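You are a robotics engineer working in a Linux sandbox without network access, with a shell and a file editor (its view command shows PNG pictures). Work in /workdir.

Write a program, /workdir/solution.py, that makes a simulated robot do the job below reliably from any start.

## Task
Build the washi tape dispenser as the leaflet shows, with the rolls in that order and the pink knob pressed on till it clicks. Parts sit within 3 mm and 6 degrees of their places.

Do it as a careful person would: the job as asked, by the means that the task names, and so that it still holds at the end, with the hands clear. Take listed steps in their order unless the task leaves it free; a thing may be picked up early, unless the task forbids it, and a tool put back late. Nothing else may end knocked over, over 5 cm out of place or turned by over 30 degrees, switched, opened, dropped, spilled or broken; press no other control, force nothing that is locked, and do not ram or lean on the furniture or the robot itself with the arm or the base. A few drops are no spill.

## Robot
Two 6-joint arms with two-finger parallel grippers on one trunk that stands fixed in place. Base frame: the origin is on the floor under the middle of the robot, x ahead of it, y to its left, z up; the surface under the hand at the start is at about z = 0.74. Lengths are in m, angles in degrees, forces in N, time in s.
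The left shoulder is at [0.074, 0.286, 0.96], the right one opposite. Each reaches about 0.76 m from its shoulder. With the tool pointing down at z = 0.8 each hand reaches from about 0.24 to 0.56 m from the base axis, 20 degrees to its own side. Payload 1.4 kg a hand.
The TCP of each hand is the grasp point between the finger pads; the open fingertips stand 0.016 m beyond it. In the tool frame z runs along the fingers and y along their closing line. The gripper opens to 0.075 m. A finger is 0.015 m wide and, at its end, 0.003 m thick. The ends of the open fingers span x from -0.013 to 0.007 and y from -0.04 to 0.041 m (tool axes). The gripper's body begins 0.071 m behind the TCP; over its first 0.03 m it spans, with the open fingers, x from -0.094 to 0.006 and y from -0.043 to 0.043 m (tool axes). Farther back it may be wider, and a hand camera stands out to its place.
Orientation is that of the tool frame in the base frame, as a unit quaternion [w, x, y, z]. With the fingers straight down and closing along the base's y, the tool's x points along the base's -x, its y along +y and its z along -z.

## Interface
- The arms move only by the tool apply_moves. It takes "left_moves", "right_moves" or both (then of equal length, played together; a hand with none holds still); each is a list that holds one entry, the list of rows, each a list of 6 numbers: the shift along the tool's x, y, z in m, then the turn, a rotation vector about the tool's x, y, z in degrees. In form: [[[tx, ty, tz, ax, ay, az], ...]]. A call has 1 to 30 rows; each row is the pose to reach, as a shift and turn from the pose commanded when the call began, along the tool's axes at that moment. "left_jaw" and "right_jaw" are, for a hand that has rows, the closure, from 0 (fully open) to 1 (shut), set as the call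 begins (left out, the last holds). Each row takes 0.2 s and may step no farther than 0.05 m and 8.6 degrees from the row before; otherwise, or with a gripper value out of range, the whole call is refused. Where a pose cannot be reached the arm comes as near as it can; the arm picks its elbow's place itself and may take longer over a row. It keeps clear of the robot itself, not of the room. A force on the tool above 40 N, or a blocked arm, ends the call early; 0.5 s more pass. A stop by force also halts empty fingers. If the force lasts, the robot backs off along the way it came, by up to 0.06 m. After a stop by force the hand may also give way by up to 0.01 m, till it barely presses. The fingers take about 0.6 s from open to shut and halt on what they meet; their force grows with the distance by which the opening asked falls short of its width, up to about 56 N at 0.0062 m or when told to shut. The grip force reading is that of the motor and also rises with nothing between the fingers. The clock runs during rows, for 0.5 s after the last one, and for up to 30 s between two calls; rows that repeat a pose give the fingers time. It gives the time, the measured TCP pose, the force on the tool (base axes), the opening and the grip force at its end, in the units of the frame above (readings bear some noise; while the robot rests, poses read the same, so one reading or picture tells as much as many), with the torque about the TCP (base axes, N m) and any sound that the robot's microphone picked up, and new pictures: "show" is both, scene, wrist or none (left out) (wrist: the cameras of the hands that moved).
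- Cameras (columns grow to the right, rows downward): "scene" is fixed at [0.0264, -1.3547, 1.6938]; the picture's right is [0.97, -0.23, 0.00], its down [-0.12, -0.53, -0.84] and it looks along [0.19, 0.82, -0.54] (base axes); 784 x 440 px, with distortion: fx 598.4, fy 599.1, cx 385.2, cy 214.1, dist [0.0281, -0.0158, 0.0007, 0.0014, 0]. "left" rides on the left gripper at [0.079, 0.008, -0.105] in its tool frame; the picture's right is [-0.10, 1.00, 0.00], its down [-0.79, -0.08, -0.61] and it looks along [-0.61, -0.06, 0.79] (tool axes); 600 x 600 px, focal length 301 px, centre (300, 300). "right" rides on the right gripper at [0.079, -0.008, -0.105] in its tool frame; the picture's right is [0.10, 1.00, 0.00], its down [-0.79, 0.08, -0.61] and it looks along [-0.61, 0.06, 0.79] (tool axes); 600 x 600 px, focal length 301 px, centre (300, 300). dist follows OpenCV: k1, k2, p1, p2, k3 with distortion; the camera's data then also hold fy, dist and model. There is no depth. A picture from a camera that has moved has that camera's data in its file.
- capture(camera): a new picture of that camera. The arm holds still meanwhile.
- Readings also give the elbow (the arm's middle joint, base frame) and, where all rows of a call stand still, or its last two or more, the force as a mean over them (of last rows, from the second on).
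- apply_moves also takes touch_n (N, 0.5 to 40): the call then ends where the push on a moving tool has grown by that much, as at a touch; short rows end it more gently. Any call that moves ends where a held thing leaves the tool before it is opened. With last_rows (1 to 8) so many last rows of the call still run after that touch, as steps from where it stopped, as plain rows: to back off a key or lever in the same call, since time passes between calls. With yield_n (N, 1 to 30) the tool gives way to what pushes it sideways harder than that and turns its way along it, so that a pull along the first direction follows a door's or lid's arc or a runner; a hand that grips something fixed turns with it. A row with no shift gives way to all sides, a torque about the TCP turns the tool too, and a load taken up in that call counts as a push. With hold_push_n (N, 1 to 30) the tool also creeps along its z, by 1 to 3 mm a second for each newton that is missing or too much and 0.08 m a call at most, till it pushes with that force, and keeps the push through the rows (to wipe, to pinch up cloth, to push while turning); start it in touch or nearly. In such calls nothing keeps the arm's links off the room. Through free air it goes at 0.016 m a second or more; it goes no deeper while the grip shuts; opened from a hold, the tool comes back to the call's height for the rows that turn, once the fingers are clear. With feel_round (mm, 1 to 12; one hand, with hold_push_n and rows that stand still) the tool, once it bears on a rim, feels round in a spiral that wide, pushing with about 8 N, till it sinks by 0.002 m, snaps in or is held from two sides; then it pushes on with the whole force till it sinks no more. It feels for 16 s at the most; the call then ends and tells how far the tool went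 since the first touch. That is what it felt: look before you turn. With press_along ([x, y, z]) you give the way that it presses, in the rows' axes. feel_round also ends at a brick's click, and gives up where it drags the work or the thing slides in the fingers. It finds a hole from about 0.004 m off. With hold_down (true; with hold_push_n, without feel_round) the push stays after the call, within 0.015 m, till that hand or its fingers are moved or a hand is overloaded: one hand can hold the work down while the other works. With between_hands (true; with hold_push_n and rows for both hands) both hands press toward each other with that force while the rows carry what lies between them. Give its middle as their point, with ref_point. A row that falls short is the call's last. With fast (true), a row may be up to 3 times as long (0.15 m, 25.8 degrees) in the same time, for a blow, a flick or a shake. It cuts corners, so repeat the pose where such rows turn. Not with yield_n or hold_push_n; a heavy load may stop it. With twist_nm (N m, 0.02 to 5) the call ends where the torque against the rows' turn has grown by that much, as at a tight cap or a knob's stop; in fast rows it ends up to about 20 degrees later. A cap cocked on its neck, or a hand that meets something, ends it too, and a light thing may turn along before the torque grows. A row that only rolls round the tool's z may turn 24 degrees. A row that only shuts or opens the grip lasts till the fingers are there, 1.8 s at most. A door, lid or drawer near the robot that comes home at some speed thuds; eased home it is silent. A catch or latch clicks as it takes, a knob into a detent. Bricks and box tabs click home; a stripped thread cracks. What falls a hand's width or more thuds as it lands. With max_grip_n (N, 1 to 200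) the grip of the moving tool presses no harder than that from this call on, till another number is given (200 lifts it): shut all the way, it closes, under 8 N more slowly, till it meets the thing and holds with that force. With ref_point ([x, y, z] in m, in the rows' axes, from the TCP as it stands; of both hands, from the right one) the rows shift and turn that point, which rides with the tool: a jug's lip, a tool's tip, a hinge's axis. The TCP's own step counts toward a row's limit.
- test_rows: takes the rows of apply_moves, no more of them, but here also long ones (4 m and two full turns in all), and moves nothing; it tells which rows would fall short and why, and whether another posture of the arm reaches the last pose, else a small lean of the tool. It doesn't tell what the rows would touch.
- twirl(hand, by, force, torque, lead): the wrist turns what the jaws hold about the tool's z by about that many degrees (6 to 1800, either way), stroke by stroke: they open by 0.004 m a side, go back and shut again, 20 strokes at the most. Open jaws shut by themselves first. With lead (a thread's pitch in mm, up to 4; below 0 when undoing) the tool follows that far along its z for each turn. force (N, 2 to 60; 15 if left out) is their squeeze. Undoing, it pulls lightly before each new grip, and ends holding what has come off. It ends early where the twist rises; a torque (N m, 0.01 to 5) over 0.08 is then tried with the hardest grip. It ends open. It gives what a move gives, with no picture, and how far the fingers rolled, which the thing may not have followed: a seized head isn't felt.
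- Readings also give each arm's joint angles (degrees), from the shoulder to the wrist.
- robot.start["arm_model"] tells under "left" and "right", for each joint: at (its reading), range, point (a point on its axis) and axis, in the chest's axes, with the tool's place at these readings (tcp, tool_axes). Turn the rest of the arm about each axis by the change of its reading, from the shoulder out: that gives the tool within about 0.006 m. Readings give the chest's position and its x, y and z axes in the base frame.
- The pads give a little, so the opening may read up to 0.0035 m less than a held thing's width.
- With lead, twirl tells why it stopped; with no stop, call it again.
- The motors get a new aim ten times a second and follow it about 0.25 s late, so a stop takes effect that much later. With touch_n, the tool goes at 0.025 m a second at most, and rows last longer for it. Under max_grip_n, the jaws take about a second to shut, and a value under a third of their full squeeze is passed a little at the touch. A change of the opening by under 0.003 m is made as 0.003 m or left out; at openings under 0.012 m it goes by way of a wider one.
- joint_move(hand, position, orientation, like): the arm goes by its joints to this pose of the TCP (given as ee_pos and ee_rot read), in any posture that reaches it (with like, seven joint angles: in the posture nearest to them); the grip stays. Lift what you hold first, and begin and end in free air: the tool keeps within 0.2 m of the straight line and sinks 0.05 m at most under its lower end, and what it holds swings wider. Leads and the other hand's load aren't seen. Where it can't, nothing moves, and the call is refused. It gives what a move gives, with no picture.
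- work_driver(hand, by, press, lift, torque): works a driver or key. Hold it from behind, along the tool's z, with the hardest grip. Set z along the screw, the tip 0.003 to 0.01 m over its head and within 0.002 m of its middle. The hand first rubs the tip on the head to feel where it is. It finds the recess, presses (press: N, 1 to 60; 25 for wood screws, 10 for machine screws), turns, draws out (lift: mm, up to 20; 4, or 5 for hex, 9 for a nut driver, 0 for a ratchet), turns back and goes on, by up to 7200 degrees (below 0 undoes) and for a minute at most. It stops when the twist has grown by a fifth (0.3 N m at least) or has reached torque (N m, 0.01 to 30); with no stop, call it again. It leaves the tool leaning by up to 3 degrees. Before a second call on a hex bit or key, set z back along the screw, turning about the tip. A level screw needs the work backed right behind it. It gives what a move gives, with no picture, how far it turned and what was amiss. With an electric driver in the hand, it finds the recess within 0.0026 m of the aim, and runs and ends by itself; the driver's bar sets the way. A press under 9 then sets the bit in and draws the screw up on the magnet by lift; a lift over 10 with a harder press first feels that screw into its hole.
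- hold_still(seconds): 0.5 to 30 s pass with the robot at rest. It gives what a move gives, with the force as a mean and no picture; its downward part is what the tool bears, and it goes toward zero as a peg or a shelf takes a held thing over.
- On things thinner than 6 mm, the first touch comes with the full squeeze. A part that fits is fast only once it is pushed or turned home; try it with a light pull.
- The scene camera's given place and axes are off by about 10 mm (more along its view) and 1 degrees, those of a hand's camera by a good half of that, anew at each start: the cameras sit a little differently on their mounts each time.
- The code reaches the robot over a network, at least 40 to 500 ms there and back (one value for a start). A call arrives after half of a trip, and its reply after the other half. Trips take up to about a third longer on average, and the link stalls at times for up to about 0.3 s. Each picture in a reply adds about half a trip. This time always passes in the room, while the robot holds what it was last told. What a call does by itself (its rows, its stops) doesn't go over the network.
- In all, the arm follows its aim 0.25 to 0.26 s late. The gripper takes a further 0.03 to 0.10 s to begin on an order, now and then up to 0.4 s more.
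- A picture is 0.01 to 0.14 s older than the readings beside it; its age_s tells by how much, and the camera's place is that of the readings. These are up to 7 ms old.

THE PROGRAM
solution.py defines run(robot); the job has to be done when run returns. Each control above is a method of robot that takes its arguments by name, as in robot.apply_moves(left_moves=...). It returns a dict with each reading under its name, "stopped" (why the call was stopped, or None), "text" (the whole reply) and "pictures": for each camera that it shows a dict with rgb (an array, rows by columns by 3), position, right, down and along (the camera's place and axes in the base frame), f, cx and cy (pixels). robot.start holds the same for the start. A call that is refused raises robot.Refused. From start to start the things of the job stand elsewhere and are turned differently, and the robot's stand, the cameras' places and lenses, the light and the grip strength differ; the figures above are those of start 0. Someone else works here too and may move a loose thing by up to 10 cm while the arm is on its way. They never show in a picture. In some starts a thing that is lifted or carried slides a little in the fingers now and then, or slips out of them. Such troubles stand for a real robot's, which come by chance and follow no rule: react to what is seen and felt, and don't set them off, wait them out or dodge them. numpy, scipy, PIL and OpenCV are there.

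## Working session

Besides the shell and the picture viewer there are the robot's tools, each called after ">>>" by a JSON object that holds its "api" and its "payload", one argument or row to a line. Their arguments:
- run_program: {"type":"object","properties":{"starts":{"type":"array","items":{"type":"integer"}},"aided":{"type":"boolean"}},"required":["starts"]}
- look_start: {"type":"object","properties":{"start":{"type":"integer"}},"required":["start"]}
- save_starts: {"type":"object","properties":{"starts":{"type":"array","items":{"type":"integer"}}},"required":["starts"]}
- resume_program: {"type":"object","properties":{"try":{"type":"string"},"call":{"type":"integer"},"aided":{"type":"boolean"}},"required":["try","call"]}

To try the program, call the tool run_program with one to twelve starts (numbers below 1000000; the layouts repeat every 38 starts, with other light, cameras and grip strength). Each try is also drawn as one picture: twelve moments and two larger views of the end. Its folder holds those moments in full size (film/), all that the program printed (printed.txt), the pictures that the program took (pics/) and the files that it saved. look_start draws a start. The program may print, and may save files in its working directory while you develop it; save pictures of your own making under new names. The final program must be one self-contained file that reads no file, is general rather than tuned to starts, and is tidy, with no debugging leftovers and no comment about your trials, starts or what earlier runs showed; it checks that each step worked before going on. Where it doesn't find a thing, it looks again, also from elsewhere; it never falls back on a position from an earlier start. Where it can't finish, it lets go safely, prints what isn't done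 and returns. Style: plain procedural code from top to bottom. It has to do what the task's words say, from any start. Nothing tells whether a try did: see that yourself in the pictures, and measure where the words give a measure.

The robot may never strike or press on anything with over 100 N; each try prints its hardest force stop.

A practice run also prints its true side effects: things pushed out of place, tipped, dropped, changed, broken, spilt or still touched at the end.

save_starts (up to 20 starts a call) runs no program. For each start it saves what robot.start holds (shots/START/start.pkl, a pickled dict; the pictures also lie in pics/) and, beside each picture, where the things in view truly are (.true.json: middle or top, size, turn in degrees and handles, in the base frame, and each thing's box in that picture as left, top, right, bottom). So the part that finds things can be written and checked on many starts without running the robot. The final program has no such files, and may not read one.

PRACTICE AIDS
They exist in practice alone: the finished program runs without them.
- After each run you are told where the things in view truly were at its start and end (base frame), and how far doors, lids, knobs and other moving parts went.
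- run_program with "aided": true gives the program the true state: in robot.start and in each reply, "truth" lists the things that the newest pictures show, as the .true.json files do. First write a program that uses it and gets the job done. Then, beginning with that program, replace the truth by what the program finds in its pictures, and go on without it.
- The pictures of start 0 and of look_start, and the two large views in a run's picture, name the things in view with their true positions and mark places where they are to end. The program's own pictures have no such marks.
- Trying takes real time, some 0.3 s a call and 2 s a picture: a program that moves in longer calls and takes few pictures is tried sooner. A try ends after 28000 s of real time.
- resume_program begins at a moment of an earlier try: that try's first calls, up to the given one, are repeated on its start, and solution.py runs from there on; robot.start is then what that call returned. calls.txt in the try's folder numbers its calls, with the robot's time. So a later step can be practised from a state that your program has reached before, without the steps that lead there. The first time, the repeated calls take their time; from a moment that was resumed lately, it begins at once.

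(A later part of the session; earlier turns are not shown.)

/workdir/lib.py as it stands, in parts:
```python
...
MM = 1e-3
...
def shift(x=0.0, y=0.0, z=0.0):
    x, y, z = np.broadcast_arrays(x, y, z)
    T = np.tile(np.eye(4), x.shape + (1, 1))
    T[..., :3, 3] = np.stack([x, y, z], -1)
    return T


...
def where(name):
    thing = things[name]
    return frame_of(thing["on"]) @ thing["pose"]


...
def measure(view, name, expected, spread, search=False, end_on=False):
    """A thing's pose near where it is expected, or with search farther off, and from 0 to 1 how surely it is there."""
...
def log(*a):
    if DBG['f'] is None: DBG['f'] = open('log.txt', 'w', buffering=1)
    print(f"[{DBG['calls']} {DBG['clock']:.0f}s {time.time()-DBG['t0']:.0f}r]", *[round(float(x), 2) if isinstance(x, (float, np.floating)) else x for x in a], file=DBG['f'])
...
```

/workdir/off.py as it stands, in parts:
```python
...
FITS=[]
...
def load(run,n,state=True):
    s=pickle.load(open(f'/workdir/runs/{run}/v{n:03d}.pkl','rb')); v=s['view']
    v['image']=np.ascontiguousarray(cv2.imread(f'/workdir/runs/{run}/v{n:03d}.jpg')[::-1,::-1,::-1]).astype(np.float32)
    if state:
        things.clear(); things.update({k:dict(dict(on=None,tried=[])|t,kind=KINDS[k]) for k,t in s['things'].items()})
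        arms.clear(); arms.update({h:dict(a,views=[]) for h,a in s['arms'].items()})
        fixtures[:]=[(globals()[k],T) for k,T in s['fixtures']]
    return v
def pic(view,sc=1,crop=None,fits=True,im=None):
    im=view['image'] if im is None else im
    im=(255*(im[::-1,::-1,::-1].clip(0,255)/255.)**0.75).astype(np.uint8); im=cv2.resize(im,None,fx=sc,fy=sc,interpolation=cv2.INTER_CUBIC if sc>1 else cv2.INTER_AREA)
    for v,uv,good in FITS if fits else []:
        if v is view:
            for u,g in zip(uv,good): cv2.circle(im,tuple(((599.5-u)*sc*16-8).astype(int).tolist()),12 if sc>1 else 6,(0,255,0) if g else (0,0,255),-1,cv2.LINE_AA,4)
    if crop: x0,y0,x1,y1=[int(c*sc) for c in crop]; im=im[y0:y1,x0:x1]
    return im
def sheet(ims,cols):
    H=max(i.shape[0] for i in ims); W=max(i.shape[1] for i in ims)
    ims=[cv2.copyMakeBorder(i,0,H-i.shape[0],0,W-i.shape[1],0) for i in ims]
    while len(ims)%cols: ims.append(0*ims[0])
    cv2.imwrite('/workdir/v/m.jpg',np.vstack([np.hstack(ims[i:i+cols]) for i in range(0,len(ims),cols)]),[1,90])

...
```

```bash
cd /workdir && cat src/e_vision.py && sed -n 145,233p src/f_survey.py
```

```text
# ---------------------------------------------------------------- seeing

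def view_from(picture, hand):
    arm = arms[hand]
    image = cv2.GaussianBlur(picture["rgb"].astype(np.float32), (0, 0), 0.6)
    return dict(image=image, f=picture["f"], centre=np.array([picture["cx"], picture["cy"]]) - 0.5, hand=hand,
                q=arm["q"], width=arm["width"], camera=tool(hand) @ arm["mount"])


def snap(robot, hand):
    """A view from the hand's camera, taken with the arm at rest."""
    for _ in range(4):
        before = arms[hand]["motors"]
        reply = send(robot, hand, [arms[hand]["aim"]], rest=0, show="wrist")
        if abs(arms[hand]["motors"] - before).max() < 0.4 * DEG:
            break
        log("still moving", (arms[hand]["motors"] - before) / DEG)
    return log_view(view_from(reply["pictures"][hand], hand))


def pixels(view, points):
    """Pixels of points given in the camera's frame."""
    return points[..., :2] / np.maximum(points[..., 2:], MM) * view["f"] + view["centre"]


def rays_through(view, uv):
    rays = np.c_[(uv - view["centre"]) / view["f"], np.ones(len(uv))] @ view["camera"][:3, :3].T
    return rays / np.linalg.norm(rays, axis=1, keepdims=True)


def in_picture(view, uv, border=0):
    return ((uv >= border) & (uv <= np.array(view["image"].shape[1::-1]) - 1 - border)).all(-1)


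def sample(image, uv):
    uv = np.clip(np.rint(uv), 0, np.array(image.shape[1::-1]) - 1).astype(int)
    return image[uv[..., 1], uv[..., 0]]


def surroundings(view, *without):
    """What else the view shows: the room, the camera's own hand and the other arm."""
    hand = view["hand"]
    other = arms[OTHER[hand]]
    own = hand_scene(tool_at(hand, view["q"]), view["width"])[:2] + [(PALM[:1], tool_at(hand, view["q"]))]
    return [item for item in room(*without) if item[0] is not LEAFLET_ROOM] + own + hand_scene(tool(OTHER[hand]), other["width"])


def edges(view, solids, T, others, gap=2 * MM):
    """Points on the edges that should show, their normals in the picture and the step of log colour across them."""
    X, eye = inv(view["camera"]) @ T, view["camera"][:3, 3]
    points, tangents = outline(solids, gap, inv(X)[:3, 3])
    seen = carry(X, points)
    uv = pixels(view, seen)
    along = pixels(view, carry(X, points + 0.1 * MM * tangents)) - uv
    length = np.linalg.norm(along, axis=1)
    spaced = np.diff(np.floor(np.cumsum(np.minimum(length * gap / (0.1 * MM) / 2, 1)) + 0.5), prepend=0) > 0
    keep = spaced & (seen[:, 2] > 0.03) & in_picture(view, uv, 4) & (length * seen[:, 2] > 0.02 * MM * view["f"])
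    points, seen, uv, normals = points[keep], seen[keep], uv[keep], along[keep, ::-1] * [-1, 1] / length[keep, None]
    scene = [(solids, T)] + others
    keep = cast(scene, eye, rays_through(view, uv))[0] > np.linalg.norm(seen, axis=1) - MM
    points, uv, normals = points[keep], uv[keep], normals[keep]
    beside = uv + np.array([-3, -0.75, 0.75, 3])[:, None, None] * normals
    rays = rays_through(view, beside.reshape(-1, 2))
    depth, colour, owner = cast(scene, eye, rays)
    x, y, z = carry(inv(tool_at(view["hand"], view["q"])), eye + rays * np.minimum(depth, 1)[:, None]).T
    colour -= 1.3 * ((owner == 0) & (view["width"] < 0.02) & (abs(y) < 0.01) & (abs(x + 0.04) < 0.03) & (abs(z) < 0.025))[:, None]
    steps = np.diff(colour.reshape(4, -1, 3), axis=0)
    size = np.linalg.norm(steps, axis=2)
    keep = (size[1] > 0.25) & (size[[0, 2]].max(0) < 0.5 * size[1]) & (owner.reshape(4, -1)[1:3] == 0).any(0)
    return points[keep], normals[keep], steps[1, keep]


def edge_hits(view, uv, normals, steps, reach):
    """Along each normal: where the picture has steps of the expected kind, and how strong they are."""
    offsets = np.arange(-reach - 1, reach + 2.0)
    profile = 0
    for aside in (-1.5, 0, 1.5):
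        line = (uv + aside * normals[:, ::-1] * [1, -1])[:, None] + offsets[:, None] * normals[:, None]
        profile += cv2.remap(view["image"], line.astype(np.float32), None, cv2.INTER_LINEAR, borderMode=cv2.BORDER_REPLICATE) / 3
    level = cv2.blur(profile, (9, 1), borderType=cv2.BORDER_REPLICATE)[:, 1:-1] if reach > 5 else profile.mean(1, keepdims=True)
    change = (profile[:, 2:] - profile[:, :-2]) / (level + 8)
    wanted = steps - 0.8 * steps.mean(1, keepdims=True)
    wanted /= np.linalg.norm(wanted, axis=1, keepdims=True)
    size = np.linalg.norm(change, axis=2)
    strength = np.sqrt(np.maximum(np.einsum("nlc,nc->nl", change, wanted), 0) * size)
    a, b, c = strength[:, :-2], strength[:, 1:-1], strength[:, 2:]
    peak = (b > a) & (b >= c) & (b > 0.06) & (b > 0.45 * size[:, 1:-1])
    return (offsets[2:-2] + peak * 0.5 * (a - c) / np.minimum(a - 2 * b + c, -1e-6),
            np.minimum(peak * b / (0.35 * np.linalg.norm(steps, axis=1, keepdims=True)), 1))


def fit(view, solids, expected, others, spread, axes=np.eye(4), reaches=(14, 6, 3), start=None, end_on=False):
    """Moves a model onto its edges in the picture. The spread (mm, degrees) about the expected pose is along the axes.

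    A rod that is seen end on is not moved along or about its axis. Returns the pose and the share of its edges that were found.
    """
    turned = np.kron(np.eye(2), axes[:3, :3].T @ expected[:3, :3])
    prior = turned.T @ np.diag((np.array(spread) * ([MM] * 3 + [DEG] * 3)) ** -2.0) @ turned
    prior += np.diag([0, MM**-2, 0, 0, DEG**-2, 0]) * 25 * end_on
    T = expected if start is None else start
    to_camera = inv(view["camera"])
    for reach in reaches:
        points, normals, steps = edges(view, solids, T, others)
        if len(points) < 10:
            return expected, 0.0
        uv = pixels(view, carry(to_camera @ T, points))
        places, strengths = edge_hits(view, uv, normals, steps, reach)
        each = np.arange(len(points))
        for width in np.geomspace(0.7 * reach, max(1, reach / 6), 6):
            X = to_camera @ T
            seen = carry(X, points)
            misses = places - ((pixels(view, seen) - uv) * normals).sum(1, keepdims=True)
            scores = strengths / (1 + (misses / width) ** 2) ** 2
            best = scores.argmax(1)
            miss, weight = misses[each, best], scores[each, best] / width**2
            pull = np.c_[normals, -(normals * seen[:, :2]).sum(1) / seen[:, 2]] * view["f"] / seen[:, 2:] @ X[:3, :3]
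            J = np.c_[pull, np.cross(points, pull)]
            T = T @ pose(np.linalg.solve(J.T @ (J * weight[:, None]) + prior, J.T @ (weight * miss) - prior @ unpose(inv(expected) @ T)))
    good = (abs(miss) < 1.2) & (strengths[each, best] > 0.2)
    log_fit(view, T, points, good)
    return T, float(good.mean())


def edge_scores(view, solids, T, candidates, others):
    """For many poses near T, how well the model's edges lie on the picture's."""
    level = np.log(cv2.GaussianBlur(view["image"], (0, 0), 2.4) + 10)
    slopes = np.stack([cv2.Sobel(level, -1, 1, 0), cv2.Sobel(level, -1, 0, 1)], -1).reshape(*level.shape[:2], 6) / 8
    points, normals, steps = edges(view, solids, T, others, 5 * MM)
    wanted = (steps[:, :, None] * normals[:, None]).reshape(-1, 6) / np.linalg.norm(steps, axis=1, keepdims=True)
    return np.concatenate([np.clip((sample(slopes, pixels(view, carry(batch, points))) * wanted).sum(2), 0, 0.07).sum(1)
                           for batch in np.array_split(inv(view["camera"]) @ candidates, len(candidates) // 500 + 1)])


def best_of(view, solids, T, candidates, others):
    scores = edge_scores(view, solids, T, candidates, others)
    return candidates[scores.argmax()] if scores.any() else T


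def levels(view):
    """The picture's log colours, with its colour cast taken out by the board's known colour."""
    if "levels" not in view:
        level = np.log(view["image"] + 5)
        uv = np.mgrid[10:600:20, 10:600:20].reshape(2, -1).T
        bare = abs(cast(surroundings(view), view["camera"][:3, 3], rays_through(view, uv))[1] - np.log(SLATE)).max(1) < 0.01
        if bare.sum() > 40:
            off = np.median(sample(level, uv[bare]) - np.log(np.array(SLATE) + 5), 0)
            level -= np.clip(off - off.mean(), -0.1, 0.1).astype(np.float32)
        view["levels"] = level
    return view["levels"]


def likeness(view, colour, shade=0.0):
    """For each pixel, from 0 to 1, how well it suits this colour; shade lets darker pixels pass."""
    if (colour, shade) not in view:
        own = np.log(np.array(colour, np.float32) + 5)
        strength = np.linalg.norm(own - own.mean())
        hue = (own - own.mean()) / strength
        difference = levels(view) - own
        brightness = difference.mean(2)
        along, across = difference @ hue, difference @ np.cross(hue, np.ones(3, np.float32) / 3**0.5)
        tint = (along / max(0.16, 0.42 * strength)) ** 2 + (across / 0.17) ** 2
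        darkest = {WHITE: -0.85, WOOD: -1.6}.get(colour, -1.3) - shade
        view[colour, shade] = (brightness > darkest) * (brightness < (0.3 if colour == WALNUT else 0.6)) / (1 + tint**3)
    return view[colour, shade]


def coloured(view, what, T, others):
    """The share of the thing that is in sight, and how well that part has its colour."""
    uv = pixels(view, carry(inv(view["camera"]) @ T, what["inner"][:150]))
    rays = rays_through(view, uv)
    _, colour, owner = cast([(what["solids"], T)] + others, view["camera"][:3, 3], rays)
    tint = colour - np.log(what["colour"])
    seen = in_picture(view, uv) & (owner == 0)
    own = seen & (np.ptp(tint, axis=1) < 0.01)
    if own.sum() < 6:
        return seen.mean(), 0.0
    return seen.mean(), np.average(sample(likeness(view, what["colour"], 0.6), uv[own]), weights=np.exp(3 * tint[own, 0]))


def guesses(view, what, rest, yaws, count):
    """Scores and poses, best first, at which the outline of a resting thing would enclose its colour in the picture."""
    match, eye = likeness(view, what["colour"]), view["camera"][:3, 3]
    size = what["inner"].std(0).max()
    stride = 3 if size < 0.04 else 4
    near = cv2.blur(match, (9, 9)) > 0.2
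    if what["hollow"]:
        near = cv2.morphologyEx(near.astype(np.uint8), cv2.MORPH_CLOSE, np.ones((91, 91), np.uint8)) > 0
    uv = np.argwhere(cv2.dilate(near.astype(np.uint8), np.ones((11, 11), np.uint8))[::stride, ::stride])[:, ::-1] * stride
    rays = rays_through(view, uv)
    rays = rays[rays[:, 2] < -0.25]
    spots = eye + rays * ((rest[2, 3] - eye[2]) / rays[:, 2:])
    spots += rays * (-BOARD_THICKNESS / rays[:, 2] * ~on_board(spots, 8 * MM))[:, None]
    spots = spots[may_lie(what, spots, eye)]
    spots = spots[::len(spots) // 4000 + 1]
    heights = what["inner"] @ rest[2, :3]
    probes = what["inner"][heights > (np.percentile(heights, 75) if what["hollow"] or what["colour"] == WHITE else -1)][:60]
    around = np.array([np.cos(np.arange(16) * np.pi / 8), np.sin(np.arange(16) * np.pi / 8)])
    corners = np.vstack([body["corners"] for body in what["solids"]])
    to_camera, found, chosen = inv(view["camera"]), [], []
    centres = carry(to_camera, spots)[:, None]
    for turned in rz(yaws) @ rest:
        R = to_camera[:3, :3] @ turned[:3, :3]
        score = sample(match, pixels(view, centres + probes @ R.T)).mean(1)
        likely = np.flatnonzero(score > 0.4)
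        rim = pixels(view, centres[likely] + corners @ R.T)
        ring = np.take_along_axis(rim, (rim @ around).argmax(1)[..., None], 1) + 3.5 * around.T
        score = score[likely] - 0.8 * np.where(in_picture(view, ring), sample(match, ring), 0.5).mean(1)
        found += [(score[k], shift(*(spots[likely[k]] - turned[:3, 3])) @ turned) for k in np.argsort(-score)[:30]]
    for score, T in sorted(found, key=lambda item: -item[0]):
        if score > 0.35 and len(chosen) < count and all(np.linalg.norm((T - U)[:3, 3]) > 2 * size for _, U in chosen):
            chosen.append((score, T))
    return chosen


def on_board(spots, margin=0.0):
    """Whether these points are over the board; all are, as long as its place is not known."""
    boards = [T for solids, T in fixtures if solids is BOARD]
    return outside(BOARD[0], carry(inv(boards[0]), spots) * [1, 1, 0] - [0, 0, 7 * MM]) < margin if boards else spots[:, 0] > 0


def may_lie(what, spots, eye):
    """Whether a thing may be seen at these points: not behind the leaflet, and not against a ground of its own colour."""
    x, y = spots[:, 0], spots[:, 1]
    if what is BASE:
        return (x > 0.3) & (x < 0.72) & (abs(y) < 0.35)
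    if what["colour"] == WOOD:
        return on_board(spots, 5 * MM)
    white = what["colour"] == WHITE
    sights = spots + [0, 0, 0.02 * white] - eye
    far = np.linalg.norm(sights, axis=1)
    to_leaflet = cast([item for item in fixtures if item[0] is LEAFLET_ROOM], eye, sights / far[:, None])[0]
    return (x > 0.15) & (x < 0.85) & (abs(y) < 0.7) & (to_leaflet > far + 0.2 * white)


def turned_round(view, name, T):
    """The knob and the lying bar look much the same either way round. Returns the other way's pose if that is the true one."""
    X = inv(view["camera"]) @ T
    eye, t = inv(X)[:3, 3], np.arange(24) * 15 * DEG
    if name == "knob" and abs(eye[1]) > 0.25 * np.linalg.norm(eye):
        rings = [np.c_[r * np.cos(t), np.full(24, 8.75 * np.sign(eye[1])), r * np.sin(t)] * MM for r in (1.5, 8)]
        middle, around = [np.median(sample(view["image"], pixels(view, carry(X, ring))).sum(1)) for ring in rings]
        if (middle < 0.78 * around) == (eye[1] < 0):
            return T @ rz(180)
    if name == "bar" and abs(T[2, 0]) > 0.7:
        (_, share), (other, other_share) = [fit(view, LYING_BAR, U, surroundings(view, name), (2, 2, 1, 2, 2, 2), reaches=(5, 3))
                                            for U in (T, T @ shift(z=5.5 * MM) @ rx(180))]
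        log("ridge", share, other_share)
        if other_share > share + 0.08:
            return other
    return None


# ---------------------------------------------------------------- finding the parts

def measure(view, name, expected, spread, search=False, end_on=False):
    """A thing's pose near where it is expected, or with search farther off, and from 0 to 1 how surely it is there."""
    what, others = things[name]["kind"], surroundings(view, name)
    T, share = fit(view, what["solids"], expected, others, spread, reaches=(8, 5, 3), end_on=end_on)
    if search and share < 0.9:
        wide = np.array(spread) * [2, 2, 1, 2.5, 2.5, 2]
        far, far_share = fit(view, what["solids"], expected, others, wide, reaches=(24, 16, 10, 5, 3), end_on=end_on)
        if far_share > share + 0.04:
            T, share = far, far_share
    in_sight, match = coloured(view, what, T, others)
    log("measure", name, share, in_sight, match, unpose(T @ shift(*-expected[:3, 3]) @ inv(expected @ shift(*-expected[:3, 3])))[3:] / DEG, (T - expected)[:3, 3] / MM)
    return T, share * min(1, match / (0.45 if what["hollow"] else 0.7)) * min(1, in_sight / 0.3)


def sightings(views, name, rests, heights=(0,)):
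    """Where the views seem to show a loose part: pairs of sureness and pose, the surest first."""
    what, found = things[name]["kind"], []
    scene = room(name)
    taken = [item for item in scene if any(item[0] is thing["kind"]["solids"] for thing in things.values())]
    for height in heights:
        for rest, yaws in rests:
            likely = [(score - 0.5 * distance(T, view["camera"]), view, T) for view in views
                      for score, T in guesses(view, what, shift(z=BOARD_TOP + height) @ rest, yaws, 4 if what["colour"] == WOOD else 2)
                      if (clearance(carry(T, what["inner"]), taken) < 0).mean() < 0.3
                      and clearance(carry(T, what["skin"]), scene).min() < 0.022]
            for _, view, T in sorted(likely, key=lambda item: -item[0])[:5]:
                T, sureness = measure(view, name, T, (10, 10, 1, 1, 1, 10))
                found.append((sureness, T))
                if sureness > 0.85 and len(heights) == 1 and rest is rests[0][0]:
                    return found[-1:]
                if 0.2 < sureness < 0.85:
                    tilted, tilted_sureness = measure(view, name, T, (10, 10, 8, 12, 12, 12))
                    if tilted_sureness > sureness + 0.08:
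                        found.append((tilted_sureness - 0.08, tilted))
    log("sightings", name, [(round(s, 2), (T[:3, 3] / MM).round()) for s, T in sorted(found, key=lambda item: -item[0])[:4]])
    return sorted([item for item in found if item[0] > 0.35], key=lambda item: -item[0])


def overviews(robot, hand):
    """Views of this hand's side of the table. Where the arm is too short, the hand stays nearer and looks up more."""
    x, y, _ = fixtures[2][1][:3, 3]
    back, views = np.arange(0, 0.25, 0.02), []
    for ahead, aside, pitch in ((-0.17, 0.06, 0), (-0.02, 0.22, 20), (-0.17, 0.28, 0)):
        tools = shift(x + ahead - back, y + aside * SIDE[hand], 0.96) @ ry(-pitch - 60 * back) @ DOWN
        views.append(look_from(robot, hand, tools[np.argmax(leeway(hand, angles_for(hand, tools)) > 2)]))
    return [view for view in views if view is not None]


def place_leaflet(views):
    base = where("base")
    places = shift(*np.meshgrid(np.arange(0.13, 0.23, 0.005), np.arange(-0.2, 0.2, 0.01)), -BOARD_THICKNESS)
    candidates = products(base @ places, rz(np.arange(-12, 13, 2)))
    scores = sum(edge_scores(view, LEAFLET, base @ shift(0.18, 0, -BOARD_THICKNESS), candidates, surroundings(view)[:-3]) for view in views)
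    fixtures[3:] = [(LEAFLET_ROOM, candidates[np.argmax(scores)])]
    log("leaflet", dp(inv(base) @ fixtures[3][1]))


def spot(views, name):
    """Notes the pose of a part that suits the most views, or else where to look for it more closely."""
    thing, found = things[name], sightings(views, name, things[name]["kind"]["rests"])
    sure = [T for sureness, T in found if sureness > 0.72]
    thing["pose"] = max(sure, key=lambda T: sum(measure(view, name, T, (2, 2, 1, 1, 1, 1))[1] for view in views), default=None)
    if found:
        thing["last"] = found[0][1]


def survey(robot):
    views = []
    for hand in HANDS:
        park(robot, OTHER[hand])
        calibrate_arm(robot, hand)
        views += overviews(robot, hand)
    for view in views:
        view["camera"] = tool_at(view["hand"], view["q"]) @ arms[view["hand"]]["mount"]
    place_leaflet(views)
    for name in list(things)[1:]:
        spot(views, name)
        log("spot", name, None if things[name]["pose"] is None else things[name]["pose"][:3, 3] / MM)
    cheeks = [things[hand + " cheek"] for hand in HANDS]
    if all(cheek["pose"] is not None for cheek in cheeks) and cheeks[0]["pose"][1, 3] < cheeks[1]["pose"][1, 3]:
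        cheeks[0]["pose"], cheeks[1]["pose"] = cheeks[1]["pose"], cheeks[0]["pose"]
    for name, stand in (("left cheek", CHEEK_HOLDER), ("right cheek", CHEEK_HOLDER), ("dowel", DOWEL_RESTS)):
        if things[name]["pose"] is not None:
            T = where(name)
            fixtures.append((stand, shift(*T[:3, 3]) @ turn(2, np.arctan2(-T[0, 1], T[1, 1]))))
```

```bash
cd /workdir && cat off.py lg.sh; grep -n "bar" runs/064_start5077/printed.txt | head -60 | cut -c1-200
```

```text
import os,sys
exec(open('/workdir/lib.py').read())
FITS=[]
def log(*a):
    if VERB: print(*[round(float(x),2) if isinstance(x,(float,np.floating)) else x for x in a])
VERB=False
def log_fit(view,T,points,good): FITS.append((view,pixels(view,carry(inv(view['camera'])@T,points)),good))
KINDS={"base": BASE, "dowel": DOWEL, "left cheek": CHEEK, "right cheek": CHEEK, "bar": BAR, "knob": KNOB, **ROLLS}
def load(run,n,state=True):
    s=pickle.load(open(f'/workdir/runs/{run}/v{n:03d}.pkl','rb')); v=s['view']
    v['image']=np.ascontiguousarray(cv2.imread(f'/workdir/runs/{run}/v{n:03d}.jpg')[::-1,::-1,::-1]).astype(np.float32)
    if state:
        things.clear(); things.update({k:dict(dict(on=None,tried=[])|t,kind=KINDS[k]) for k,t in s['things'].items()})
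        arms.clear(); arms.update({h:dict(a,views=[]) for h,a in s['arms'].items()})
        fixtures[:]=[(globals()[k],T) for k,T in s['fixtures']]
    return v
def pic(view,sc=1,crop=None,fits=True,im=None):
    im=view['image'] if im is None else im
    im=(255*(im[::-1,::-1,::-1].clip(0,255)/255.)**0.75).astype(np.uint8); im=cv2.resize(im,None,fx=sc,fy=sc,interpolation=cv2.INTER_CUBIC if sc>1 else cv2.INTER_AREA)
    for v,uv,good in FITS if fits else []:
        if v is view:
            for u,g in zip(uv,good): cv2.circle(im,tuple(((599.5-u)*sc*16-8).astype(int).tolist()),12 if sc>1 else 6,(0,255,0) if g else (0,0,255),-1,cv2.LINE_AA,4)
    if crop: x0,y0,x1,y1=[int(c*sc) for c in crop]; im=im[y0:y1,x0:x1]
    return im
def sheet(ims,cols):
    H=max(i.shape[0] for i in ims); W=max(i.shape[1] for i in ims)
    ims=[cv2.copyMakeBorder(i,0,H-i.shape[0],0,W-i.shape[1],0) for i in ims]
    while len(ims)%cols: ims.append(0*ims[0])
    cv2.imwrite('/workdir/v/m.jpg',np.vstack([np.hstack(ims[i:i+cols]) for i in range(0,len(ims),cols)]),[1,90])

LAY=pickle.load(open('/workdir/layouts.pkl','rb'))
def layout(k):
    load('010_start0',19)
    for a in arms.values(): a.update(true_foot=a['foot'],offsets=np.zeros(6),q=a['park'],width=0.075)
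    L=LAY[k]; get=lambda n:[t for t in L if t['name']==n]
    d=get('dowel')[0]['centre']; B=shift(d[0]+.163,d[1],BOARD_TOP); del fixtures[2:]
    for t in things.values(): t.update(on=None,pose=None)
    place_base(B); fixtures[3:]=[(LEAFLET_ROOM,B@shift(0.16,0,-.006))]
    things['dowel']['pose']=B@shift(-.163,0,.021); fixtures.append((DOWEL_RESTS,where('dowel')))
    for h in HANDS: things[h+' cheek']['pose']=B@shift(-.136,.17*SIDE[h],.033); fixtures.append((CHEEK_HOLDER,where(h+' cheek')))
    def tilt(t): return ry(-t['tilt'])
    for n,t in zip(ROLLS,get('patterned roll')): things[n]['pose']=shift(*t['centre'])@tilt(t)@rx(-90)
    for t in get('end knob'): things['knob']['pose']=shift(*t['centre'][:2],t['centre'][2]+.001)@tilt(t)@rx(-90)
    for t in get('tear bar'): things['bar']['pose']=shift(*t['centre'][:2],t['centre'][2]-.002*(t['tilt']<10))@rz(t['yaw']+90)@ry(t['tilt'])
#!/bin/bash
for r in "$@"; do for d in /workdir/runs/${r}_*; do echo "== $(basename $d) $(grep ' down ' $d/log.txt | grep -v 'set down' | awk '{printf "%s ", substr($5,1,3)}')pecks $(grep -c peck $d/log.txt) dowel $(grep -c 'dowel at' $d/log.txt)"; grep "FAILED\|GAVE\|TEXT" $d/log.txt | grep -v "heard: snap'\]\|left the tool" | sed 's/ [0-9]*s [0-9]*r//' | cut -c1-110 | head -${N:-8};  cat $d/printed.txt | tail -5; done; done
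```

```bash
cd /workdir && grep -n " bar" runs/064_start5077/log.txt | head -30 | cut -c1-170; echo; cat > /tmp/st.py <<'E'
import glob,re
# per run: first grip share for the bar after each pick
import collections
rows=[]
for f in sorted(glob.glob('/workdir/runs/0[5-6]*_start*/log.txt')):
    L=open(f).read().split('\n')
    g=[l for l in L if ' grip bar ' in l]
    d=[l for l in L if ' down bar ' in l and 'set down' not in l]
    rows.append((f.split('/')[3],len(d)))
print(collections.Counter(n for _,n in rows)); print([r for r in rows if r[1]>2])
E
python3 /tmp/st.py
```

```text
106:[49 117s 191r] measure bar 0.67 1.0 1.0 [ 0.28 -1.02  2.83] [-2.8  -2.38  0.1 ]
107:[49 117s 192r] measure bar 0.68 1.0 1.0 [ 0.72 -3.71 -0.07] [ 1.17  0.22 -0.43]
108:[49 117s 192r] measure bar 0.69 1.0 1.0 [ 0.39 -1.04 -2.2 ] [-6.33 14.96  0.52]
109:[49 117s 192r] measure bar 0.72 1.0 1.0 [ 3.46 -8.51  0.28] [-1.15  4.96  6.74]
110:[49 117s 192r] measure bar 0.97 0.37 1.0 [ 0.01 -0.   12.8 ] [6.83 0.   0.07]
111:[49 117s 192r] measure bar 0.39 1.0 0.74 [ 0.28 -0.9   0.04] [-3.57 -0.81 -0.27]
112:[49 117s 192r] measure bar 0.97 0.37 1.0 [ 0.04 -0.02  0.  ] [0.  0.  0.1]
113:[49 117s 192r] measure bar 0.37 1.0 0.8 [ 0.33 -0.91  0.08] [-4.58 -0.88  0.02]
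114:[49 117s 192r] measure bar 0.3 0.7 0.54 [ 0.04 -0.81  0.16] [-4.01 -0.9  -0.84]
115:[49 117s 192r] measure bar 0.0 0.07 0.05 [-0.  0. -0.] [0. 0. 0.]
116:[49 117s 192r] measure bar 0.32 0.81 0.64 [ 0.14 -0.79  0.06] [-4.94 -1.12 -0.76]
117:[49 117s 192r] spot bar [524.4  118.5  760.07]
591:[410 854s 1153r] plan bar left 21 0.15 3.56 None
593:[414 866s 1158r] measure bar 0.67 1.0 0.99 [ 4.4   3.98 -1.43] [-7.03 13.68 -1.35]
594:[414 866s 1159r] measure bar 0.73 1.0 0.99 [ 2.28  3.79 -0.91] [-2.12  5.71  0.69]
596:[416 868s 1161r] measure bar 0.64 1.0 1.0 [ 0.76  0.37 -0.  ] [-0.53  3.46  0.5 ]
597:[416 868s 1161r] measure bar 0.63 1.0 1.0 [0.41 0.33 0.06] [-0.9   3.32  0.71]
601:[421 876s 1172r] grip bar 0.29 [ 0.15  0.03 -0.22 -0.04  0.02  0.26]
602:[421 876s 1172r] grip wide bar 0.39 [-2.22  0.03 -4.01 -0.03 -2.33  0.25]
606:[425 883s 1180r] grip bar 0.11 [-0.24  0.07 -0.03  0.02  0.5   0.22]
607:[425 883s 1180r] grip wide bar 0.32 [-1.15 -0.78  2.73 -0.37 -4.18  0.06]
611:[427 888s 1188r] down bar 0.0 [ 3.09 -2.44 19.2 ] [-2.   0.4  5.9]
612:[427 888s 1188r] measure bar 0.44 1.0 0.78 [ 2.52 -0.49 -2.41] [-0.88  0.29  1.54]
613:[427 888s 1188r] measure bar 0.28 1.0 0.85 [-0.66  2.28 -0.3 ] [-0.92 -0.03  0.49]
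615:[430 893s 1195r] grip bar 0.3 [-0.7   0.03 -0.26  0.08  1.44 -0.01]
616:[430 893s 1195r] grip wide bar 0.39 [-0.66  0.06 -5.4   0.09 -1.68 -0.04]
621:[435 901s 1205r] grip bar 0.21 [-0.32 -0.66 -0.46 -0.21 -0.38 -0.84]
622:[435 901s 1205r] grip wide bar 0.28 [-0.93 -0.93 -1.31 -0.36 -1.37 -0.48]
627:[438 907s 1217r] down bar 0.0 [ 2.87 -3.51 14.23] [-1.9  0.8  3.2]
628:[438 907s 1217r] measure bar 0.3 0.95 0.93 [-0.15  0.36 -0.38] [ 0.74  0.   -0.03]

Counter({1: 77, 0: 6, 3: 3, 2: 2, 6: 1, 8: 1})
[('054_start323', 3), ('055_start333', 6), ('064_start421337', 3), ('064_start47111', 3), ('064_start5077', 8)]
```

```bash
cd /workdir && ls runs/064_start5077 | head -30 | tr '\n' ' '; echo; sed -n 588,600p runs/064_start5077/log.txt | cut -c1-170; python3 - <<'E'
import pickle
L=pickle.load(open('/workdir/layouts.pkl','rb'))
print([t for t in L[5077%38] if t['name'] in('tear bar','dowel')])
E
sed -n 1,120p src/c_parts.py
```

```text
calls.txt film film.png log.txt moves.txt pics printed.txt solution.py state049.pkl state083.pkl state102.pkl state136.pkl state183.pkl state214.pkl state245.pkl state278.pkl state310.pkl state376.pkl state410.pkl state523.pkl v000.fit v000.jpg v000.pkl v001.fit v001.jpg v001.pkl v002.fit v002.jpg v002.pkl v003.fit 
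[402 845s 1137r] TEXT left ['heard: snap', 'stopped in row 8 (left hand): the arm was blocked; the commanded pose is now the measured one']
[403 845s 1138r] TEXT right ['heard: snap', 'stopped in row 8 (left hand): the arm was blocked; the commanded pose is now the measured one']
[410 854s 1150r] STATE 410
[410 854s 1153r] plan bar left 21 0.15 3.56 None
[414 866s 1158r] VIEW 106 left
[414 866s 1158r] measure bar 0.67 1.0 0.99 [ 4.4   3.98 -1.43] [-7.03 13.68 -1.35]
[414 866s 1159r] measure bar 0.73 1.0 0.99 [ 2.28  3.79 -0.91] [-2.12  5.71  0.69]
[416 868s 1160r] VIEW 107 left
[416 868s 1161r] measure bar 0.64 1.0 1.0 [ 0.76  0.37 -0.  ] [-0.53  3.46  0.5 ]
[416 868s 1161r] measure bar 0.63 1.0 1.0 [0.41 0.33 0.06] [-0.9   3.32  0.71]
[417 870s 1162r] at grasp [ 1.21 -0.01 -0.2   0.05 -0.08  0.24]
[418 872s 1166r] width 13.2 14.0
[421 876s 1172r] VIEW 108 left
[{'name': 'dowel', 'centre': [0.463, 0.081, 0.767], 'size': [0.029, 0.029, 0.185], 'yaw': 0.0, 'tilt': 90, 'foot_top_z': [0.75, 0.784], 'box': [32, 312, 153, 337]}, {'name': 'tear bar', 'centre': [0.52, 0.158, 0.762], 'size': [0.13, 0.014, 0.033], 'yaw': 103.0, 'tilt': 0, 'foot_top_z': [0.746, 0.779], 'box': [116, 333, 170, 364]}]


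# ---------------------------------------------------------------- the parts
# Each has its own frame, with the axes that it has in the finished dispenser: x ahead, y left, z up.

ROLL_COLOURS = dict(red=(150, 41, 38), orange=(190, 95, 39), yellow=(186, 152, 44),
                    green=(60, 109, 53), blue=(60, 97, 152), purple=(92, 54, 117))
PINK = (180, 71, 113)
AXLE_X, AXLE_Z, POCKET_PITCH, CHEEK_Y, SLOT_X = 14.1 * MM, 38.4 * MM, 21 * MM, 73 * MM, -33.05 * MM
SPINS = ry(np.arange(0, 360, 15))
UP = (0, 0, 0.035)


def grasp(frame, width, depth, cost, final=True):
    """Tool pose with the fingertips reaching depth past the frame's origin. Only a final grasp suits the part's goal."""
    return dict(tool=frame @ shift(0.5 * MM, 0, (depth - 16) * MM), width=width * MM, cost=cost, final=final)


def grasps_across(diameter, tip_y, tilts, final=()):
    """Grasps of a drum across its diameter from its -y end; the lowest fingertip corner stays short of tip_y."""
    found = []
    for tilt in tilts:
        corner = 3 * np.cos(tilt * DEG) + 6 * abs(np.sin(tilt * DEG))
        frame = shift(y=(tip_y - corner) * MM) @ rx(-90) @ ry(-tilt)
        found.append(grasp(frame, diameter, 3, abs(tilt - 10) / 60, tilt in final))
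    return found


def spare(holds, T, cost, **changes):
    """The same grasps elsewhere on the part, for bringing it into a better position."""
    return [dict(hold, tool=T @ hold["tool"], cost=cost, final=False, **changes) for hold in holds]


def kind(solids, colour, rests, leans=(), **more):
    """All that is known of a kind of part.

    rests: the poses and yaws in which it may lie about. leans: its turns when it has fallen against something.
    stands: how it may be set down for a new grasp. approach: where it comes to its goal from.
    tenon: the axis along its foot, half the foot's length, the foot's z, its depth and its tilt at entry.
    """
    points = skin(solids, 8 * MM)
    inner = np.random.default_rng(0).uniform(points.min(0), points.max(0), (3000, 3))
    within = [np.all([outside(body, inner) < -1.2 * MM] + [outside(hole, inner) > 2 * MM for hole in body["holes"]], 0)
              for body in solids]
    yaws = np.arange(0, 360, 30 if np.ptp(points) < 0.08 else 6)
    leans = [(shift(z=-carry(T, points)[:, 2].min()) @ T, yaws) for T in leans]
    return dict(solids=solids, colour=colour, rests=rests, leans=leans, skin=points, inner=inner[np.any(within, 0)][:240],
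                hollow=colour in ROLL_COLOURS.values(), approach=UP, hands=HANDS) | more


BASE = kind(
    [solid(box((-50, 50), (-92, 92), (0, 15.8)), WALNUT, box((-40.4, -25.7), (-65.4, 65.4), (3.8, 15.8)),
           *[box((-1.3, 29.5), (y - 5.35, y + 5.35), (3.8, 15.8)) for y in (-73, 73)])]
    + [solid(box(xs, (-64.8, 64.8), (15.8, 25)), WALNUT) for xs in ((-11.7, -5.7), (33.9, 39.9))]
    + [solid(box((-5.7, 33.9), (y - 2, y + 2), (15.8, 27.3)), WALNUT) for y in range(-63, 64, 21)],
    WALNUT, [])

CHEEK = kind(
    [solid(box((-26, 26), (-5, 5), (-22.5, 19.5)), WOOD, drum(10.5, -5, 5)),
     solid(box((-15, 15), (-5, 5), (-33.5, -22.5)), WOOD)],
    WOOD, [(shift(z=34 * MM), range(0, 180, 10)), (shift(z=5 * MM) @ rx(90), range(0, 360, 15))],
    leans=[*rx([30, 65, 115, 150, 180]), *ry([-25, 25]) @ rx(90), ry(90)],
    symmetries=rz([0, 180]), squeeze=45, tenon=(0, 15 * MM, -33.5 * MM, 11 * MM, 9),
    grasps=[grasp(shift(x=-12 * MM * np.sin(t * DEG), z=10 * MM) @ ry(-t) @ DOWN, 10, 8, abs(t - 20) / 60) for t in (-15, 0, 12, 22, 32, 40, 46, 52)]
    + [grasp(shift(y=-2 * s * MM, z=-4 * MM) @ rx(-90 * s) @ rz(90) @ ry(-t), 52, 3 - abs(t) / 12, 1, False)
       for s in (1, -1) for t in (-35, 0, 30, 45, 54)]
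    + [grasp(ry(t) @ shift(z=18 * MM) @ DOWN, 10, 5, 2, False) for t in (-135, -90, -45, 45, 90, 135, 180)],
    stands=[(shift(z=5 * MM) @ rx(90), range(0, 360, 45)), (shift(z=33.5 * MM), range(0, 180, 30))])

ROLLS = {name: kind(
    [solid(drum(22.5, -7.5, 7.5), colour, drum(16.1, -7.5, 7.5)), solid(drum(16.1, -7.5, 7.5), WHITE, drum(14.4, -7.5, 7.5))],
    colour, [(shift(z=7.5 * MM) @ rx(-90), [0]), (shift(z=22.5 * MM), range(0, 180, 15))], leans=rx([-70, -45, -20]),
    symmetries=products(SPINS, rz([0, 180])), squeeze=20, tenon=(0, 0, -22.5 * MM, 11.5 * MM, 0),
    grasps=grasps_across(45, 4.5, (-35, -15, 0, 15, 30, 40, 45, 50, 54)) + [grasp(shift(z=22.5 * MM) @ DOWN, 15, 9, 0)]
    + spare(grasps_across(45, 3, (-30, 0, 25, 40)), shift(z=18.5 * MM), 3, width=11 * MM)
    + spare(grasps_across(45, 6, (75, 90, 110)), shift(), 1),
    stands=[(shift(z=7.5 * MM) @ rx(-90), [0]), (shift(z=22.5 * MM), range(0, 180, 30))])
    for name, colour in ROLL_COLOURS.items()}

DOWEL = kind(
    [solid(drum(13.6, 75, 92.5, -0.7), 0.6 * np.array(WOOD))]
    + [solid(drum(*size), WOOD) for size in ((9.5, -77, 75), (9.5, -81.3, -77, 1.8), (4.2, -90.5, -81.3), (4.2, -92.5, -90.5, 0.9))],
    WOOD, [(shift(z=21 * MM), range(0, 360, 4)), (shift(z=12 * MM) @ rx(1.5), range(0, 360, 4))], leans=rx([-22, -10, 10, 22]),
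    symmetries=SPINS, squeeze=56, approach=(0, 0.18, 0), hands=["left"],
    grasps=[grasp(shift(y=y * MM) @ rx(-t) @ rz(-90) @ DOWN, 28.6, 5, abs(t - 33) / 10) for t, y in ((25, 91), (33, 89), (42, 88))]
    + [grasp(shift(y=y * MM) @ rx(-t) @ rz(-90) @ DOWN, 19, 5, 2, False) for y in (-45, 0, 45) for t in (-25, 0, 35)],
    stands=[(shift(z=12 * MM) @ rx(1.5), range(0, 360, 45))])

KNOB_GRASPS = grasps_across(28.5, 5, (-35, -15, 0, 15, 30, 40, 45, 50, 54), (40, 45, 50, 54))
KNOB = kind(
    [solid(drum(14.25, -8.75, 8.75), PINK)],
    PINK, [(shift(z=8.75 * MM) @ rx(-90), [0]), (shift(z=14.25 * MM), range(0, 180, 15))], leans=rx([-65, -30]),
    symmetries=SPINS, squeeze=56, approach=(0, -0.03, 0), hands=["right"],
    grasps=KNOB_GRASPS + spare(KNOB_GRASPS[::2], rz(180), 0.5) + spare(grasps_across(28.5, 6, (90,)), shift(), 0.5),
    stands=[(shift(z=8.75 * MM) @ rx(-90), [0]), (shift(z=14.25 * MM), range(0, 360, 30))])

BAR_BODY = solid(box((-7, 7), (-65, 65), (-14, 14)), WHITE)
BAR_RIDGE = hull([(x, y, z) for y in (-65, 65) for x, z in ((-2.9, 14), (2.9, 14), (0, 19.5))])
LYING_BAR = [BAR_BODY, solid(BAR_RIDGE, 0.75 * np.array(WHITE))]
BAR = kind(
    [BAR_BODY, dict(solid(BAR_RIDGE, WHITE), shaded=False)],
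    WHITE, [(shift(z=14 * MM), range(0, 180, 5)), (shift(z=7 * MM) @ ry(90), range(0, 360, 5))],
    leans=[ry(50), ry(130), rx(13), rx(90), *rx([-13, 13]) @ ry(90)],
    symmetries=rz([0, 180]), squeeze=45, tenon=(1, 65 * MM, -14 * MM, 12 * MM, 4),
    grasps=[grasp(shift(y=y * MM, z=9 * MM) @ rx(-t) @ rz(-90) @ DOWN, 14, 5, abs(y) / 50 + abs(t) / 60)
            for y in (-55, -30, 0, 30, 55) for t in (-30, -15, 0, 15, 30, 45, 50, 55)]
    + [grasp(shift(-1 * MM, y * MM, 2.7 * MM) @ ry(90) @ rz(90 * s) @ ry(-t), 33.5, 5, 1, False)
       for y in (0, -40, 40) for s in (1, -1) for t in (-30, -15, 0, 20, 40)],
    stands=[(shift(z=14 * MM), range(0, 180, 30)), (shift(z=7 * MM) @ ry(90), range(0, 360, 60)), (shift(z=65 * MM) @ rx(90), range(0, 360, 45))])

GOALS = {"left cheek": shift(AXLE_X, CHEEK_Y, AXLE_Z), "right cheek": shift(AXLE_X, -CHEEK_Y, AXLE_Z),
         **{name: shift(AXLE_X, (2.5 - k) * POCKET_PITCH, AXLE_Z) for k, name in enumerate(ROLLS)},
         "dowel": shift(AXLE_X, 3 * MM, AXLE_Z), "knob": shift(AXLE_X, -87.1 * MM, AXLE_Z), "bar": shift(SLOT_X, 0, 17.8 * MM)}

AXLE_WAY = [solid(box((-12, 40), (-150, 310), (20, 80)), BLACK)]
KNOB_ROOM = AXLE_WAY + [solid(box((-55, 70), (-275, -92), (20, 80)), BLACK)]
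HAND_ROOM = KNOB_ROOM + [solid(box((-160, 120), (-150, 150), (0, 80)), BLACK)]
CHEEK_HOLDER = [solid(box((-30, 30), (-15, 15), (-34.5, -22.5)), (60, 68, 80))]
BUMP = [solid(box((-25, 25), (-25, 25), (0, 8)), SLATE)]
DOWEL_RESTS = [solid(box((-16, 16), (y - 6, y + 6), (-21, -6)), (50, 56, 66)) for y in (-50, 50)]
```

```bash
cd /workdir && cat > /tmp/t1.py <<'E'
exec(open('/workdir/off.py').read())
for n in (106,107):
    v=load('064_start5077',n)
    E=where('bar'); print(n,(E[:3,3]/MM).round(1))
    for dy in range(-60,61,10):
        FITS.clear()
        T,s=measure(v,'bar',E@shift(y=dy*MM),(5,5,1.5,4,4,5),search=True)
        print(dy,round(s,2),(T[:3,3]/MM).round(1))
E
python3 /tmp/t1.py
```

```text
106 [524.4 118.5 760.1]
-60 0.36 [533.1  61.2 759.6]
-50 0.51 [531.4  68.4 759.2]
-40 0.58 [529.1  80.  759. ]
-30 0.57 [527.4  88.8 758.8]
-20 0.57 [525.3  99.1 759. ]
-10 0.67 [521.6 116.  759.6]
0 0.67 [517.8 129.8 758.4]
10 0.62 [518.8 129.5 760.2]
20 0.71 [514.5 149.5 761. ]
30 0.71 [514.8 149.1 761.1]
40 0.68 [512.8 158.7 762.1]
50 0.72 [512.4 157.9 762. ]
60 0.75 [513.  158.3 762.3]
107 [517.4 132.2 758.7]
-60 0.51 [530.3  76.9 754.6]
-50 0.56 [528.8  84.2 755.6]
-40 0.67 [525.6  97.6 755.3]
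-30 0.59 [521.8 109.8 755.1]
-20 0.5 [521.1 115.2 757.7]
-10 0.57 [518.1 128.9 758.3]
0 0.59 [516.9 135.4 759.1]
10 0.64 [515.6 142.4 760.1]
20 0.67 [511.8 160.4 762.9]
30 0.63 [511.3 161.3 761.4]
40 0.71 [511.5 164.5 763.7]
50 0.71 [511.1 164.5 763.6]
60 0.64 [510.2 172.8 765.1]
```

```bash
cd /workdir && cat > /tmp/t1.py <<'E'
exec(open('/workdir/off.py').read())
ims=[]
for n,dy in ((106,0),(106,60),(107,0),(107,40)):
    v=load('064_start5077',n)
    E=where('bar')
    FITS.clear()
    T,s=measure(v,'bar',E@shift(y=dy*MM),(5,5,1.5,4,4,5),search=True)
    FITS.clear()
    T,s=measure(v,'bar',T,(5,5,1.5,4,4,5))
    ims.append(pic(v,2,(150,100,450,450)))
sheet(ims,4)
E
python3 /tmp/t1.py
```

```text
(no output)
```

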